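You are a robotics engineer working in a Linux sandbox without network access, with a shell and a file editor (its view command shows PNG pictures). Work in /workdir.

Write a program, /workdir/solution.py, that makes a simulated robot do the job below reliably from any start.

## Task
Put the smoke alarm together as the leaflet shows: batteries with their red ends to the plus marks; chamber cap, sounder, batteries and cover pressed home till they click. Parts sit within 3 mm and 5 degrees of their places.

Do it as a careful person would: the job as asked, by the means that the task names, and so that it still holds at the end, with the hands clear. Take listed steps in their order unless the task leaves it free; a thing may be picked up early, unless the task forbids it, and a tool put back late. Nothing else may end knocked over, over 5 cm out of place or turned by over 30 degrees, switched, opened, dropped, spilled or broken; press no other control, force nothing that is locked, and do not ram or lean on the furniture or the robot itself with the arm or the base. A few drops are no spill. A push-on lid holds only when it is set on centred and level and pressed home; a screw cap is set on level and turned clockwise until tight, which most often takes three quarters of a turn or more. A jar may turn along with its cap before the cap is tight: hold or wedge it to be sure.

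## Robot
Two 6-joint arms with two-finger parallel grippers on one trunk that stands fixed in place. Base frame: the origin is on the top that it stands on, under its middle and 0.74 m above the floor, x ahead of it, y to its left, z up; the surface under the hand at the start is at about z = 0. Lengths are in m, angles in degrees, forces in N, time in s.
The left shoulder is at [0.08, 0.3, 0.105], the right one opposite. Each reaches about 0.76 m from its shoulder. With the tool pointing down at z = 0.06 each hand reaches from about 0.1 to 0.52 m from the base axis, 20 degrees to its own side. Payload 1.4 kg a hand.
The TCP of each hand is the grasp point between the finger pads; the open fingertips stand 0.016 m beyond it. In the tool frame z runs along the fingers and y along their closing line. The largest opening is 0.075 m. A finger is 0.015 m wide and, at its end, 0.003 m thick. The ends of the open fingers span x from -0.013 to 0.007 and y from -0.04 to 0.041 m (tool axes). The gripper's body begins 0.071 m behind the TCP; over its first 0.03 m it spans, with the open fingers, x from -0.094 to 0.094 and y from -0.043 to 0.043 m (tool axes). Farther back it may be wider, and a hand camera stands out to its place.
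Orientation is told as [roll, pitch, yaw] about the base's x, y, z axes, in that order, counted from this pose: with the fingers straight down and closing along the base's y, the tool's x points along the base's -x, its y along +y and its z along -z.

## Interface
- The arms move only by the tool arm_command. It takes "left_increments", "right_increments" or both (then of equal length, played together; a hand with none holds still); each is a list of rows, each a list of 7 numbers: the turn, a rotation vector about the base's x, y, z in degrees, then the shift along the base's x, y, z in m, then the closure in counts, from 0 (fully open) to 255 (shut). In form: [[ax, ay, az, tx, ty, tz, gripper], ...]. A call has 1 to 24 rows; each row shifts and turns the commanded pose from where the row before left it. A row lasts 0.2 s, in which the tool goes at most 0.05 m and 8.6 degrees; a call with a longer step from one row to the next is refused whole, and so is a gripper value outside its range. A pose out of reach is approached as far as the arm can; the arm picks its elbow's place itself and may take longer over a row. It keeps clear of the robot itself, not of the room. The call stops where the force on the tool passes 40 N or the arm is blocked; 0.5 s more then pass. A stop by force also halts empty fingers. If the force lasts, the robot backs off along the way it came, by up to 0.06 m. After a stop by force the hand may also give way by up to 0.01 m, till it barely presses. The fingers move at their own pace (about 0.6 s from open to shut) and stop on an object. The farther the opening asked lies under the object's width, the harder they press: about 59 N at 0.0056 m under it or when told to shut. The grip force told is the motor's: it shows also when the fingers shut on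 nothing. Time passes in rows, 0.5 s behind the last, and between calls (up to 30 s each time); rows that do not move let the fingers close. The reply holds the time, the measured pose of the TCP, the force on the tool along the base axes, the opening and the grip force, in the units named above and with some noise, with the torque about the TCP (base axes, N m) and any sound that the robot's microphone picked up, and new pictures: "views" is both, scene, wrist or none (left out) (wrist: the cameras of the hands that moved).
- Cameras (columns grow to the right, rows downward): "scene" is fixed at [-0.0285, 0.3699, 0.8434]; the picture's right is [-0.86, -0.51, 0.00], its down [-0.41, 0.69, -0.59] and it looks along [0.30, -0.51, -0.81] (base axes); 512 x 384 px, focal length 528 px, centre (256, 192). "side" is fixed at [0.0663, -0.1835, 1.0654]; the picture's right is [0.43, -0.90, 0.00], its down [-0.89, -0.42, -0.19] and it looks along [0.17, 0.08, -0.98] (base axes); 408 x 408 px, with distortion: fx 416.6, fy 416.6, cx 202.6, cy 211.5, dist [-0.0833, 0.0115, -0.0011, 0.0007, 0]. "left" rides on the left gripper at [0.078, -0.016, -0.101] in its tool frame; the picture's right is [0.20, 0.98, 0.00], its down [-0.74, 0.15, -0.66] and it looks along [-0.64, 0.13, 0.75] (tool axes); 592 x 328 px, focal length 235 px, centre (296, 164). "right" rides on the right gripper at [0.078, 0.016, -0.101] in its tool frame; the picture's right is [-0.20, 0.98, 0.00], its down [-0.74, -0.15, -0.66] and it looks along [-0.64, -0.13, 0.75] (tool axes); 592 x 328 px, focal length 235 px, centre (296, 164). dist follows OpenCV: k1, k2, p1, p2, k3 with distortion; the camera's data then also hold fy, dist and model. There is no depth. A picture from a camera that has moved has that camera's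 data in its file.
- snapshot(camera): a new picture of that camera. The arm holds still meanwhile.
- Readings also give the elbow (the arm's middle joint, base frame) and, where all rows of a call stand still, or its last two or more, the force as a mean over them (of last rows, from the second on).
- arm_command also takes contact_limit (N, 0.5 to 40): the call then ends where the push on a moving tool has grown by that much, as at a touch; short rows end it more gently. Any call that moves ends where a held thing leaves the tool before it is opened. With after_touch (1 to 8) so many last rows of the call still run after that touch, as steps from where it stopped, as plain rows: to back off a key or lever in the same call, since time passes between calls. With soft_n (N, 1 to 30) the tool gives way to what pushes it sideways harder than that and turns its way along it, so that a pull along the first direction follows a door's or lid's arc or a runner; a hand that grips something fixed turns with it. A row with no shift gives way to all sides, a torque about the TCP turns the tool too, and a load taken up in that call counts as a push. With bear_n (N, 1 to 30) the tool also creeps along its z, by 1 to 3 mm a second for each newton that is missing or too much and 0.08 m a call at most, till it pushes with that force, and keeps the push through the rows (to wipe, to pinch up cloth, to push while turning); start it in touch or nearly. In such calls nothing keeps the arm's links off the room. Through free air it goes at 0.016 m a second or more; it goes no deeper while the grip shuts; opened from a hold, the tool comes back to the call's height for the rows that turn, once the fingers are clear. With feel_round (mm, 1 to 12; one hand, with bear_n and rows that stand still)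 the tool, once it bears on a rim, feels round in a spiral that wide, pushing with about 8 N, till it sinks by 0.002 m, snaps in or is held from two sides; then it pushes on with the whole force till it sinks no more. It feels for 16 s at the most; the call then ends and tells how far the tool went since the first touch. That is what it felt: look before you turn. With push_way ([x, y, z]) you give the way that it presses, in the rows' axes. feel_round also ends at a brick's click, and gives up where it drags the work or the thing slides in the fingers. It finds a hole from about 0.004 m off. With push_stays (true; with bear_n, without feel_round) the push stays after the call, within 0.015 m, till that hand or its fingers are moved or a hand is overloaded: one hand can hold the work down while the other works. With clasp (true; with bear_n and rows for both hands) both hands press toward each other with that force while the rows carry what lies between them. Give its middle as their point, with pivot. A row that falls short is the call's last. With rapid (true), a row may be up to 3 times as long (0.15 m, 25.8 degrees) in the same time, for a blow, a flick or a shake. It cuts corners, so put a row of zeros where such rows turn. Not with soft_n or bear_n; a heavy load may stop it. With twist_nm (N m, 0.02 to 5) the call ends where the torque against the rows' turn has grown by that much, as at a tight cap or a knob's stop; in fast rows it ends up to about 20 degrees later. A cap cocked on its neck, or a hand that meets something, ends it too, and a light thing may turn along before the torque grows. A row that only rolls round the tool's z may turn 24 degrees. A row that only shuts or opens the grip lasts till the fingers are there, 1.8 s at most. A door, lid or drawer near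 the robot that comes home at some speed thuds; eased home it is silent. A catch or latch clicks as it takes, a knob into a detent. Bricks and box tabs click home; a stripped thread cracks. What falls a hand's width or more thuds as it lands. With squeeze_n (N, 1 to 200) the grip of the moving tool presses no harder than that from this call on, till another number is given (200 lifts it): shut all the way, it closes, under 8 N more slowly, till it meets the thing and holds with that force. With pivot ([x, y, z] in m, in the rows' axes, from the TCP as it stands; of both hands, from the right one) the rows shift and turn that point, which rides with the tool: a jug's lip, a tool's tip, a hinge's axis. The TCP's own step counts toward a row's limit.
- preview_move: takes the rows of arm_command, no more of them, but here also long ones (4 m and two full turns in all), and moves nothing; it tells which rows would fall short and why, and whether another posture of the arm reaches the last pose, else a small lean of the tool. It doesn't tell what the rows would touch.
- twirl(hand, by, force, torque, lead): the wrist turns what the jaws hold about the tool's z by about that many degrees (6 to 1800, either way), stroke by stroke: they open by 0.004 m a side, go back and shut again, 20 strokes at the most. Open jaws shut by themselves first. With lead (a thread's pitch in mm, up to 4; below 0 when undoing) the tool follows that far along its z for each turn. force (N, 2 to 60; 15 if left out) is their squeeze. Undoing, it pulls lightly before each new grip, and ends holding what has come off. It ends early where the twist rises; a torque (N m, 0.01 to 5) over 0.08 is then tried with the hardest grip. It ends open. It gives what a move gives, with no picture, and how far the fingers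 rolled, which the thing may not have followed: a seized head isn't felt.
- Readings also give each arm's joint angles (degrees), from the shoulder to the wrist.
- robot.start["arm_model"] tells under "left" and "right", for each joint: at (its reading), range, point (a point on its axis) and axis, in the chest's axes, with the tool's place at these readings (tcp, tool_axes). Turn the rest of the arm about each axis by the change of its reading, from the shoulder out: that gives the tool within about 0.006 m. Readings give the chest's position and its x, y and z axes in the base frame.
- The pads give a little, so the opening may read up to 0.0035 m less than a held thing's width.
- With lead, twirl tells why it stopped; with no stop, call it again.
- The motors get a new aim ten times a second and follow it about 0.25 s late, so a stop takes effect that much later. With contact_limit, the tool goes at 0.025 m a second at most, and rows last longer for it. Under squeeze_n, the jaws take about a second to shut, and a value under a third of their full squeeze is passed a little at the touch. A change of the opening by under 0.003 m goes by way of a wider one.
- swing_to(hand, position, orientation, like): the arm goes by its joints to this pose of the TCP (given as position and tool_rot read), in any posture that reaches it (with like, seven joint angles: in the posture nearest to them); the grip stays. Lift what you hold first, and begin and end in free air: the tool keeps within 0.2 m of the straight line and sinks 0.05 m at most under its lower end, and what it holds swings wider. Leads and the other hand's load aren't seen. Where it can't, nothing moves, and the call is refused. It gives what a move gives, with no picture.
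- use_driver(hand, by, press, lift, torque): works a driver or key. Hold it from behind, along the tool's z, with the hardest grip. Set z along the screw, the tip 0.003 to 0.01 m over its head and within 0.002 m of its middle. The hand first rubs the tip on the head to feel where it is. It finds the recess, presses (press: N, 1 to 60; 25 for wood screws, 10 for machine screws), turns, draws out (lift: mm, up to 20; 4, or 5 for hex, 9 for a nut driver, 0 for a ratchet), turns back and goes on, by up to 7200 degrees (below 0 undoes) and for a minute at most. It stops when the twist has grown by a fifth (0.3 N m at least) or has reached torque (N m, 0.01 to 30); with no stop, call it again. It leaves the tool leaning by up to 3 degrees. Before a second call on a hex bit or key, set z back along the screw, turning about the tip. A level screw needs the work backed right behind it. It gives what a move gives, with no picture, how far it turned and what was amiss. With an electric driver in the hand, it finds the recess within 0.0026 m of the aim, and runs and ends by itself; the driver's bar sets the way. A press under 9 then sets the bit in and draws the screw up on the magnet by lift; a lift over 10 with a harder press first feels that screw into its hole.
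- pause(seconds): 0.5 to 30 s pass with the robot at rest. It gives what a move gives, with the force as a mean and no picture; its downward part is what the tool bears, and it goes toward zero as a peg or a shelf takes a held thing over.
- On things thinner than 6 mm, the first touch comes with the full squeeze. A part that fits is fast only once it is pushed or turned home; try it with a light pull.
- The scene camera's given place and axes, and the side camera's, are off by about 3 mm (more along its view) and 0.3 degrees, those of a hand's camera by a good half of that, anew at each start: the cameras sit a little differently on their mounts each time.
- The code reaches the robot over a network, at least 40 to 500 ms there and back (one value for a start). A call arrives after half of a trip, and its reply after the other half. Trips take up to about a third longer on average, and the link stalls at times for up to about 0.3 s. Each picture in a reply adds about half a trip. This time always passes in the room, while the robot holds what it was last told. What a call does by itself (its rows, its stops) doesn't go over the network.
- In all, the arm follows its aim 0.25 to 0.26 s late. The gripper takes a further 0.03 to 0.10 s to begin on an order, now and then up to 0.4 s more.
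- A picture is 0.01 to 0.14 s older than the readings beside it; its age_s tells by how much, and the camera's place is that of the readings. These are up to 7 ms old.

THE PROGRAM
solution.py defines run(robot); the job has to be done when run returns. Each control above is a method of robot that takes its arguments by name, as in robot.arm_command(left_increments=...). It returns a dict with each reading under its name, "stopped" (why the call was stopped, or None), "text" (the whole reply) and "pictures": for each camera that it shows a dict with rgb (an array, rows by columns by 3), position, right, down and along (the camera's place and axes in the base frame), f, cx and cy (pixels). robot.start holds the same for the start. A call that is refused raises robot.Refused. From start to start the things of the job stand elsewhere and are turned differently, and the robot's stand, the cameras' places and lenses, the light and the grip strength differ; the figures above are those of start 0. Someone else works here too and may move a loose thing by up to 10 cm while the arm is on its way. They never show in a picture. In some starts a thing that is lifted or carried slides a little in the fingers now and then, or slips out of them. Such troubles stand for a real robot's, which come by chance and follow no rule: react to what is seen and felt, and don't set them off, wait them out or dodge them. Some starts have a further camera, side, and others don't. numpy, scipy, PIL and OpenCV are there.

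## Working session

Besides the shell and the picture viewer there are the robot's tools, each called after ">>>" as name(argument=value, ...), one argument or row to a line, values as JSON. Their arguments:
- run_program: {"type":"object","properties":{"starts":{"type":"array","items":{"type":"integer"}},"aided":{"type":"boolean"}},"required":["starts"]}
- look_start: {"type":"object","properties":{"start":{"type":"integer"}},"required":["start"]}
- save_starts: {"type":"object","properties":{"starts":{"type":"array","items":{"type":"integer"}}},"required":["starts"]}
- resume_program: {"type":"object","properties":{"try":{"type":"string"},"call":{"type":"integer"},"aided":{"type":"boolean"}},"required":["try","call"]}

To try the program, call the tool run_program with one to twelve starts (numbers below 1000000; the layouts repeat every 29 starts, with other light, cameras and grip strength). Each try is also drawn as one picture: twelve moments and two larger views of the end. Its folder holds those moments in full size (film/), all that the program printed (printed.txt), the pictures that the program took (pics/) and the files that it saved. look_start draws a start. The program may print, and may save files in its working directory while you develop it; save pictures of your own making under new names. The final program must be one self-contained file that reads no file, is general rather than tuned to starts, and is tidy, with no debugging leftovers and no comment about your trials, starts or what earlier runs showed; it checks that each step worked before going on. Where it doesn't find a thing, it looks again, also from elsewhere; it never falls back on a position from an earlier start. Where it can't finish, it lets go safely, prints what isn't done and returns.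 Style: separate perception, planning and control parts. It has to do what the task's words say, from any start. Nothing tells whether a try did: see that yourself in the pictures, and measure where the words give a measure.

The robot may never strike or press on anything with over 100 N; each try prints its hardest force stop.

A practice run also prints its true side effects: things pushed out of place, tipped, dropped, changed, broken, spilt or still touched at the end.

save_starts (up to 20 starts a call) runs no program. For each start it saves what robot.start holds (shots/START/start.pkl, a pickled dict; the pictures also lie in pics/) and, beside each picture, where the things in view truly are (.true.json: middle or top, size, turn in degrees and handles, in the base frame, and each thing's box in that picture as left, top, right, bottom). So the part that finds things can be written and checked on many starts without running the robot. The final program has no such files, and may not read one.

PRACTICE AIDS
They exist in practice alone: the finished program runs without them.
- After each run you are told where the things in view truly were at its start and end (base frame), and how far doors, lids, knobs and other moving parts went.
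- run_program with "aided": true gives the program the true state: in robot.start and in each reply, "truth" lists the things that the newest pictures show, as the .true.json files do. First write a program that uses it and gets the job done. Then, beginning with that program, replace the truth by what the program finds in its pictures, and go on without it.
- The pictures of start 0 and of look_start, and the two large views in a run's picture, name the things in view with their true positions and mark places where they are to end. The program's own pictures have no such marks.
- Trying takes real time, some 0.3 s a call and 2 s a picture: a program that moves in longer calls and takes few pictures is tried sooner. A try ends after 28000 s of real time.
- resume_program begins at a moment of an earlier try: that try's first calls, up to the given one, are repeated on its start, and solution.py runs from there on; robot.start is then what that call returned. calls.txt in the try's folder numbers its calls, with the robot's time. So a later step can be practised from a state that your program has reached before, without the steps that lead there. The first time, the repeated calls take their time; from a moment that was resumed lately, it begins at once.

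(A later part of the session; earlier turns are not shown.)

>>> run_program(
  starts=[10,20,25,0],
  aided=true,
)

```text
start 10: the program ran to its end; ended at 448 s after 287 calls; force stops 0; side effects: none; picture: runs/018_start10/film.png
truly, at the start (base frame, m): circuit board middle [0.218, 0.448, 0.013], turned 26.0 degrees; insect screen middle [0.279, 0.357, 0.005], turned 91.0 degrees; red test plunger middle [0.44, 0.423, 0.022], turned 62.0 degrees; chamber cap middle [0.416, 0.351, 0.006], turned -22.0 degrees; sounder middle [0.435, 0.262, 0.008], turned 80.0 degrees; blue battery middle [0.176, 0.334, 0.007], turned 135.0 degrees; blue battery middle [0.136, 0.03, 0.007], turned -4.0 degrees; alarm cover middle [0.318, -0.146, 0.027], turned 178.0 degrees; leaflet middle [0.577, 0.119, 0.133], turned -93.0 degrees; battery rest middle [0.265, 0.025, 0.006], turned -90.0 degrees; white pizza box lid flap middle [0.21, -0.682, 0.002], turned to 0.0 degrees (shut 90.0, open 0.0)
truly, at the end (base frame, m): red test plunger middle [0.32, 0.21, 0.058], turned -45.0 degrees; alarm cover middle [0.32, 0.21, 0.049], turned -150.0 degrees; battery rest middle [0.265, 0.025, 0.006], turned -90.0 degrees; leaflet middle [0.577, 0.119, 0.133], turned -93.0 degrees; white pizza box lid flap middle [0.21, -0.682, 0.002], turned to 0.0 degrees (shut 90.0, open 0.0)
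truly, parts that move: white pizza box lid flap turns from 90 (shut) to 0 (open) degrees: 0 at the start, 0 to 0 on the way, 0 at the end

start 20: the program ran to its end; ended at 592 s after 322 calls; force stops 0; side effects: none; picture: runs/018_start20/film.png
truly, at the start (base frame, m): circuit board middle [0.184, 0.497, 0.013], turned -13.0 degrees; insect screen middle [0.38, 0.492, 0.005], turned 24.0 degrees; red test plunger middle [0.263, 0.356, 0.022], turned -156.0 degrees; chamber cap middle [0.176, 0.22, 0.006], turned 33.0 degrees; sounder middle [0.286, 0.545, 0.008], turned -167.0 degrees; blue battery middle [0.372, -0.036, 0.011], turned -115.0 degrees; blue battery middle [0.149, 0.024, 0.007], turned 140.0 degrees; alarm cover middle [0.224, -0.164, 0.027], turned 102.0 degrees; leaflet middle [0.551, 0.267, 0.133], turned -87.0 degrees; battery rest middle [0.371, 0.019, 0.006], turned -114.0 degrees
truly, at the end (base frame, m): red test plunger middle [0.319, 0.21, 0.058], turned 90.0 degrees; alarm cover middle [0.32, 0.21, 0.049], turned 150.0 degrees; leaflet middle [0.551, 0.267, 0.133], turned -87.0 degrees; white pizza box lid flap middle [0.21, -0.682, 0.002], turned to 0.0 degrees (shut 90.0, open 0.0); battery rest middle [0.371, 0.019, 0.006], turned -114.0 degrees
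truly, parts that move: white pizza box lid flap turns from 90 (shut) to 0 (open) degrees: 0 at the start, 0 to 0 on the way, 0 at the end

start 25: the program ran to its end; ended at 210 s after 108 calls; force stops 0; side effects: none; picture: runs/018_start25/film.png
truly, at the start (base frame, m): circuit board middle [0.181, 0.184, 0.013], turned -10.0 degrees; insect screen middle [0.09, -0.034, 0.005], turned -92.0 degrees; red test plunger middle [0.105, -0.111, 0.022], turned 139.0 degrees; chamber cap middle [0.153, -0.17, 0.006], turned 112.0 degrees; sounder middle [0.305, -0.008, 0.008], turned -19.0 degrees; blue battery middle [0.356, -0.494, 0.007], turned 14.0 degrees; blue battery middle [0.421, -0.475, 0.007], turned -60.0 degrees; alarm cover middle [0.266, -0.632, 0.027], turned -90.0 degrees; battery rest middle [0.265, -0.425, 0.006], turned -90.0 degrees; leaflet middle [0.623, -0.183, 0.133], turned -88.0 degrees
truly, at the end (base frame, m): circuit board middle [0.32, -0.24, 0.043], turned -91.0 degrees; insect screen middle [0.319, -0.272, 0.042], turned -165.0 degrees; red test plunger middle [0.105, -0.111, 0.022], turned 139.0 degrees; chamber cap middle [0.189, -0.25, 0.006], turned 114.0 degrees; sounder middle [0.305, -0.008, 0.008], turned -19.0 degrees; blue battery middle [0.356, -0.494, 0.007], turned 14.0 degrees; blue battery middle [0.421, -0.475, 0.007], turned -60.0 degrees; alarm cover middle [0.266, -0.632, 0.027], turned -90.0 degrees; battery rest middle [0.265, -0.425, 0.006], turned -90.0 degrees

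start 0: the program ran to its end; ended at 418 s after 277 calls; force stops 0; side effects: none; picture: runs/018_start0/film.png
truly, at the start (base frame, m): circuit board middle [0.252, -0.23, 0.013], turned 44.0 degrees; insect screen middle [0.095, -0.014, 0.005], turned 168.0 degrees; red test plunger middle [0.225, 0.164, 0.022], turned -65.0 degrees; chamber cap middle [0.202, 0.113, 0.006], turned 44.0 degrees; sounder middle [0.397, 0.027, 0.008], turned -58.0 degrees; blue battery middle [0.286, -0.334, 0.007], turned 104.0 degrees; blue battery middle [0.531, -0.083, 0.007], turned 51.0 degrees; alarm cover middle [0.594, -0.237, 0.027], turned 132.0 degrees; battery rest middle [0.382, -0.219, 0.006], turned -45.0 degrees; leaflet middle [0.529, 0.136, 0.133], turned -46.0 degrees
truly, at the end (base frame, m): circuit board middle [0.291, -0.049, 0.043], turned -45.0 degrees; insect screen middle [0.313, -0.072, 0.042], turned -150.0 degrees; red test plunger middle [0.29, -0.05, 0.058], turned 45.0 degrees; chamber cap middle [0.314, -0.072, 0.053], turned 120.0 degrees; sounder middle [0.268, -0.027, 0.04], turned 45.0 degrees; blue battery middle [0.259, -0.081, 0.037], turned -46.0 degrees; blue battery middle [0.321, -0.018, 0.038], turned -45.0 degrees; alarm cover middle [0.512, -0.293, 0.027], turned 131.0 degrees; battery rest middle [0.382, -0.219, 0.006], turned -45.0 degrees; leaflet middle [0.529, 0.136, 0.133], turned -46.0 degrees
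```

```bash
cd /workdir; for s in 10 20 25 0; do echo "#### $s"; grep -E 'TRUE|heard|seated|=====|Setback|press|Error|look.*true' runs/018_start$s/dev.txt | cut -c1-230 | sed 's/arm_command None//' | grep -v 'raise\|checkpoint'; done
```

```text
#### 10
===== circuit board
37    seated [0.08 0.17 0.1 ] [-0.44 -0.55  1.67] F [0.3 0.  0.6]
40 look circuit board [-0.05 -0.1   0.17 -0.14  0.06  0.  ] 0.86 true [ 2.2 -5.8 43. ] yaw -90.0 tilt 0
===== insect screen
65    seated [-0.18  0.13 -0.37] [-0.17 -0.59  2.1 ] F [ 0.2 -0.6  1.1]
68 look insect screen [-0.71 -0.17  2.67  0.08 -0.25  0.  ] 0.44 true [  2.1 -37.8  42. ] yaw -16.0 tilt 0
===== chamber cap
94    press 6 [-0.03 -0.18  0.22] [0.17 0.8  1.52] F [-0.6  0.3  5.9]
   ! 95  ['heard: snap']
95    press 10 [0.12 0.08 0.02] [-0.35 -0.37  0.32] F [-1.1  1.5  9.5]
96    press 14 [ 0.07 -0.01  0.22] [-0.14  0.37 -0.31] F [ 2.3 -1.4 15.7]
98    seated [0.02 0.01 0.14] [-0.54 -0.19  0.96] F [ 1.4 -0.8  4. ]
101 look chamber cap [ 0.33 -0.28 -0.27  0.42 -0.22 -0.  ] 0.48 true [  1.1 -36.8  53. ] yaw -105.0 tilt 0
===== sounder
   ! 124  ['heard: snap']
129    press 6 [-0.08  0.16  0.1 ] [0.06 0.54 0.4 ] F [-1.2  0.4  6.8]
131    seated [-0.11  0.19 -0.12] [ 0.09 -0.07  0.39] F [ 0.1 -0.6  1.1]
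134 look sounder [ 0.21 -0.15  0.3  -0.12 -0.05  0.  ] 0.99 true [ 2.2 26.2 40. ] yaw 75.0 tilt 0
===== plunger
158    seated [ 0.74  0.31 -0.55] [-0.16 -0.54  0.56] F [ 2.1 -1.6  0.6]
161 look plunger [-0.4   0.77  0.99 -0.2   0.02  0.  ] 1.00 true [ 1.2 -3.8 58. ] yaw -45.0 tilt 0
===== battery
207    press 6 [0.24 0.09 0.01] [0.14 0.45 4.51] F [-2.6  1.   5.1]
   ! 208  ['heard: snap']
208    press 10 [ 0.14 -0.1  -0.17] [ 0.23 -0.6   1.72] F [ 0.5 -0.1  9.2]
209    press 14 [ 0.14 -0.01 -0.08] [ 0.1  -0.4   0.35] F [-0.5 -0.1 14.9]
211    seated [ 0.12 -0.21 -0.11] [ 0.3  -0.29  2.  ] F [ 0.3 -0.6  2.9]
214 look battery [ 0.63 -2.01  0.02  0.21  0.02  0.02] 0.82 true [46.2 -4.9 38. ] yaw -90.0 tilt 5
TRUE board[ 1. -5. 43.] y-90 t0; screen[  2. -37.  42.] y-16 t0; plunger[ 1. -4. 58.] y-45 t0; cap[  2. -37.  53.] y-104 t0; sounder[ 1. 27. 40.] y75 t0; battery[46. -5. 38.] y-90 t5;
===== battery
243    press 6 [-0.   -0.12 -0.4 ] [ 0.19 -1.2   3.57] F [ 0.3 -0.9  5.6]
   ! 244  ['heard: snap']
244    press 10 [-0.1  -0.02 -0.3 ] [-0.33 -0.93  0.87] F [-0.1 -1.1 11.1]
245    press 14 [-0.1  -0.02 -0.3 ] [-0.32 -0.93  0.27] F [-2.3 -1.1 14.2]
247    seated [ 0.49 -0.08 -0.31] [ 0.3  -0.43  1.34] F [ 1.6 -1.7  2.1]
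250 look battery [ 0.33 -0.65  1.09  0.29  0.01 -0.18] 0.85 true [-41.8  -4.7  37. ] yaw -90.0 tilt 2
TRUE board[ 1. -5. 43.] y-90 t0; screen[  2. -37.  42.] y-16 t0; plunger[ 1. -4. 58.] y-45 t0; cap[  2. -37.  53.] y-104 t0; sounder[ 1. 27. 40.] y75 t0; battery[46. -5. 38.] y-90 t5; battery[-42.  -5.  37.] y-90 t2;
===== cover
   ! 278  ['heard: snap']
278    press 6 [ 0.01  0.11 -0.06] [0.34 0.31 1.34] F [-0.2 -0.3  6.5]
279    press 10 [-0.08  0.06 -0.16] [-0.01  0.02  1.22] F [ 3.8  0.  11.4]
281    seated [-0.66 -0.39 -0.09] [ 0.69 -0.67  1.69] F [-1.1  1.7  1.8]
284 look cover [ 0.77 -0.59  1.51 -0.57 -0.29  0.  ] 0.79 true [ 2.2 -4.8 49. ] yaw -150.0 tilt 0
TRUE plunger[ 2. -5. 58.] y-45 t0; cover[ 2. -5. 49.] y-150 t0;
#### 20
===== circuit board
38    seated [ 0.35 -0.07 -0.4 ] [ 0.06 -0.37  0.64] F [ 0.9 -0.3  3.8]
41 look circuit board [ 0.   -0.09  0.21 -0.29 -0.27 -0.3 ] 0.87 true [ 4.2  1.7 43. ] yaw -90.0 tilt 0
===== insect screen
71    seated [ 0.54 -0.03  0.43] [-0.45 -0.21 -0.3 ] F [ 1.8 -1.2  1.3]
74 look insect screen [ 1.29 -0.83  4.09 -0.15  0.12  0.  ] 0.51 true [  3.2 -29.3  42. ] yaw -75.0 tilt 0
===== chamber cap
101    press 6 [-0.13  0.08  0.14] [ 0.38 -0.05  0.96] F [-1.8  0.9  6.4]
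   ! 102  ['heard: snap']
102    press 10 [-0.07  0.27  0.24] [ 0.52 -0.12 -0.46] F [ 0.4 -1.2 11.2]
103    press 14 [-0.19 -0.11  0.14] [ 0.67 -0.06 -0.52] F [ 2.9 -2.  14.2]
105    seated [-0.24 -0.12  0.27] [ 0.39 -0.22  0.07] F [-2.1  0.2  1.3]
108 look chamber cap [-0.89 -0.13  1.09 -0.14 -0.23  0.  ] 0.50 true [  4.2 -29.3  53. ] yaw 30.0 tilt 0
===== sounder
   ! 134  ['heard: snap']
138    press 6 [ 0.25  0.31 -0.11] [-0.32 -0.26  0.44] F [-2.6  0.   4.9]
140    seated [ 0.25  0.22 -0.06] [-0.28  0.01  0.57] F [-3.   1.1  0.2]
143 look sounder [-0.14  0.13  0.09  0.23  0.25 -0.  ] 0.96 true [ 4.3 33.7 40. ] yaw 180.0 tilt 0
===== plunger
168    seated [ 0.58  0.37 -0.1 ] [-0.29 -0.34  1.19] F [1.  1.2 1.1]
171 look plunger [-0.29  0.36  0.08  0.26  0.62 -0.  ] 1.00 true [ 3.2  1.7 58. ] yaw 90.0 tilt 0
===== battery
199    press 6 [0.4  0.04 0.27] [-0.95  1.36  5.52] F [-2.1  1.6  5.3]
200    press 10 [0.52 0.34 0.27] [-1.03  2.03  3.3 ] F [-2.5  0.4  9.3]
201    press 14 [0.42 0.34 0.26] [-1.24  1.39  3.08] F [ 1.8  1.  13.7]
202    press 18 [ 0.21 -0.05  0.27] [-1.3   1.43  2.62] F [ 0.2  0.2 16.6]
   ! 203  ['heard: snap']
203    press 22 [0.64 1.04 0.26] [-1.77  1.19  0.3 ] F [ 0.   1.1 21.2]
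204    press 26 [0.53 0.84 0.36] [-2.98  1.9  -1.98] F [ 0.9 -0.3 24.3]
206    seated [0.56 0.14 0.35] [ 0.58 -0.63  0.6 ] F [-1.8  1.   1.4]
209 look battery [ 0.7  -1.25 -0.11  0.52  0.02  0.29] 0.81 true [48.2  1.6 37. ] yaw -89.0 tilt 1
TRUE board[ 3.  2. 43.] y-90 t0; screen[  3. -30.  42.] y-75 t0; plunger[ 3.  2. 58.] y90 t0; cap[  3. -30.  53.] y30 t0; sounder[ 3. 34. 40.] y180 t0; battery[48.  2. 37.] y-89 t1;
===== battery
   ! 241  ['heard: snap']
246    press 6 [ 0.19 -0.12  0.03] [0.23 0.53 1.3 ] F [ 0.8 -2.4  7.6]
248    seated [ 0.16 -0.14 -0.02] [0.31 0.08 1.3 ] F [-0.5 -1.8  1.6]
251 look battery [ 0.34 -0.58  1.98 -0.2   0.01  0.22] 0.92 true [-39.8   1.8  38. ] yaw -90.0 tilt 2
TRUE board[ 3.  2. 43.] y-90 t0; screen[  3. -30.  42.] y-75 t0; plunger[ 3.  2. 58.] y90 t0; cap[  3. -30.  53.] y30 t0; sounder[ 3. 34. 40.] y180 t0; battery[48.  2. 37.] y-89 t1; battery[-40.   2.  38.] y-90 t2;
===== cover
   ! 310  ['heard: snap']
314    press 6 [-0.47 -0.26  0.02] [ 0.01 -0.75  1.16] F [-0.7  0.6  7.6]
316    seated [-0.45 -0.3   0.12] [ 0.42 -0.11  1.49] F [ 1.1 -0.4  0.7]
319 look cover [ 0.35 -0.15  1.34 -0.34 -0.09 -0.  ] 0.98 true [ 4.2  1.7 49. ] yaw 150.0 tilt 0
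TRUE board[ 3.  2. 43.] y-90 t0; screen[  3. -30.  42.] y-75 t0; plunger[ 3.  2. 58.] y90 t0; cap[  3. -30.  53.] y30 t0; sounder[ 3. 34. 40.] y180 t0; battery[48.  2. 37.] y-89 t1; battery[-40.   2.  38.] y-90 t2; cover[ 4.  2. 4
#### 25
===== circuit board
71    seated [-0.21  0.28 -0.28] [-0.58 -0.44  1.93] F [-0.1 -0.2  1.5]
74 look circuit board [-0.3  -0.38 -0.55 -0.47  0.66 -0.14] 0.84 true [-2.5  1.9 43. ] yaw -90.0 tilt 0
===== insect screen
100    seated [ 0.31  0.05 -0.09] [-0.79 -0.16  0.68] F [ 0.5 -0.7  2.7]
103 look insect screen [-0.77 -0.22  0.93 -0.85 -0.41  0.01] 0.31 true [ -2.6 -30.1  42. ] yaw -165.0 tilt 0
===== chamber cap
a_geometry.Setback: the chamber cap is not where it was
#### 0
===== circuit board
35    seated [-0.01  0.32  0.14] [0.57 0.47 0.47] F [2.2 1.7 0.3]
38 look circuit board [ 0.31  0.2  -0.87  0.34  0.2   0.03] 0.83 true [ 5.1 -2.8 43. ] yaw -45.0 tilt 0
===== insect screen
62    seated [0.14 0.28 0.11] [-0.16 -0.23  1.17] F [ 1.2  0.8 -0.1]
65 look insect screen [-0.83  0.14  1.46 -0.07  0.72  0.  ] 0.38 true [  4.3 -34.7  42. ] yaw -150.0 tilt 0
===== chamber cap
96    press 6 [-0.27 -0.21 -0.19] [ 0.06 -0.17  1.28] F [-3.4 -2.4  5. ]
97    press 10 [-0.26 -0.11 -0.29] [ 0.03 -0.71  0.6 ] F [-1.7 -0.8  9.7]
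   ! 98  ['heard: snap']
98    press 14 [-0.21  0.18 -0.19] [ 0.13  0.05 -0.73] F [-2.8 -1.7 13.5]
99    press 18 [-0.23  0.08 -0.29] [ 0.23 -0.57 -0.85] F [ 2.1  1.4 18. ]
101    seated [-0.13  0.1  -0.28] [ 0.53 -0.53  0.35] F [-2.4 -1.3  0.2]
104 look chamber cap [ 0.56  0.    0.49 -0.42 -0.33 -0.  ] 0.74 true [  5.  -35.4  53. ] yaw 120.0 tilt 0
===== sounder
   ! 127  ['heard: snap']
131    press 6 [ 0.22 -0.27  0.23] [-0.2   0.5   0.48] F [-1.8 -0.3  6.8]
133    seated [ 0.3  -0.36  0.09] [-0.32 -0.09  1.38] F [-1.6 -2.1  0.9]
136 look sounder [-0.14 -0.22  0.78 -0.55 -0.1   0.  ] 0.95 true [ 4.4 29.  40. ] yaw 45.0 tilt 0
===== plunger
190    seated [ 0.13  0.   -0.26] [-0.12 -0.06  0.44] F [-0.4  0.4  0.9]
193 look plunger [-0.11 -0.69 -0.42  0.35  0.24  0.  ] 0.82 true [ 3.7 -4.3 58. ] yaw 45.0 tilt 0
===== battery
220    press 6 [ 0.42 -0.17 -0.2 ] [-0.07  1.76  5.79] F [-2.2 -0.8  4.7]
   ! 221  ['heard: snap']
221    press 10 [ 0.38  0.3  -0.17] [-0.16  1.9   1.05] F [-0.8  2.   9.8]
222    press 14 [ 0.42 -0.18 -0.3 ] [0.11 2.17 0.62] F [ 0.2  3.1 14.1]
224    seated [-0.13 -0.29 -0.23] [0.73 1.85 1.96] F [-0.1 -0.4  1. ]
227 look battery [-0.52  1.3   1.43 -0.35 -0.33 -0.16] 0.73 true [48.9 -2.9 38. ] yaw -45.0 tilt 7
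TRUE board[ 4. -4. 43.] y-45 t0; screen[  4. -36.  42.] y-149 t0; plunger[ 4. -4. 58.] y45 t0; cap[  4. -36.  53.] y120 t0; sounder[ 5. 28. 40.] y45 t0; battery[49. -3. 38.] y-45 t7;
===== battery
265    press 6 [0.26 0.12 0.  ] [0.2  1.01 6.19] F [2.3 2.6 4.3]
   ! 266  ['heard: snap']
266    press 10 [ 0.17 -0.09 -0.19] [-0.53  0.52  2.9 ] F [0.3 0.7 5.1]
267    press 14 [ 0.23  0.42 -0.3 ] [-0.61 -0.03  0.97] F [-1.5 -1.4 11.2]
269    seated [ 0.57  0.36 -0.69] [0.19 0.74 1.89] F [-1.1 -1.5  0.9]
272 look battery [ 0.   -0.1   0.44 -0.22 -0.23 -0.98] 0.84 true [-39.5  -3.5  37. ] yaw -46.0 tilt 5
TRUE board[ 4. -4. 43.] y-45 t0; screen[  4. -36.  42.] y-149 t0; plunger[ 4. -4. 58.] y45 t0; cap[  4. -36.  53.] y120 t0; sounder[ 5. 28. 40.] y45 t0; battery[-39.  -3.  37.] y-46 t5; battery[49. -3. 38.] y-45 t7;
===== cover
a_geometry.Setback: the cover is not where it was
```

```bash
cd /workdir; ls; wc -l src/*.py *.py
```

```text
__pycache__
armlib.py
ba0.py
ba1.py
ba2.py
cal0.py
cal1.py
cal2.py
cal3.py
dev.txt
devrun.py
dv.py
fing.py
kin0.py
lv.py
pb.py
pics
runs
shots
solution.py
src
start0
t.py
t2.py
t3.py
t4.py
t5.py
t6.py
tmp
tools.py
vis0.py
   244 src/a_geometry.py
   256 src/b_things.py
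   297 src/c_perception.py
   272 src/d_planning.py
   167 src/e_control.py
   206 src/f_job.py
     4 src/notes.py
    63 armlib.py
    13 ba0.py
    26 ba1.py
    27 ba2.py
    15 cal0.py
    20 cal1.py
    13 cal2.py
    11 cal3.py
    59 devrun.py
    61 dv.py
    25 fing.py
    35 kin0.py
    10 lv.py
    28 pb.py
    19 solution.py
    14 t.py
    14 t2.py
    26 t3.py
    18 t4.py
    13 t5.py
    22 t6.py
    20 tools.py
   130 vis0.py
  2128 total
```

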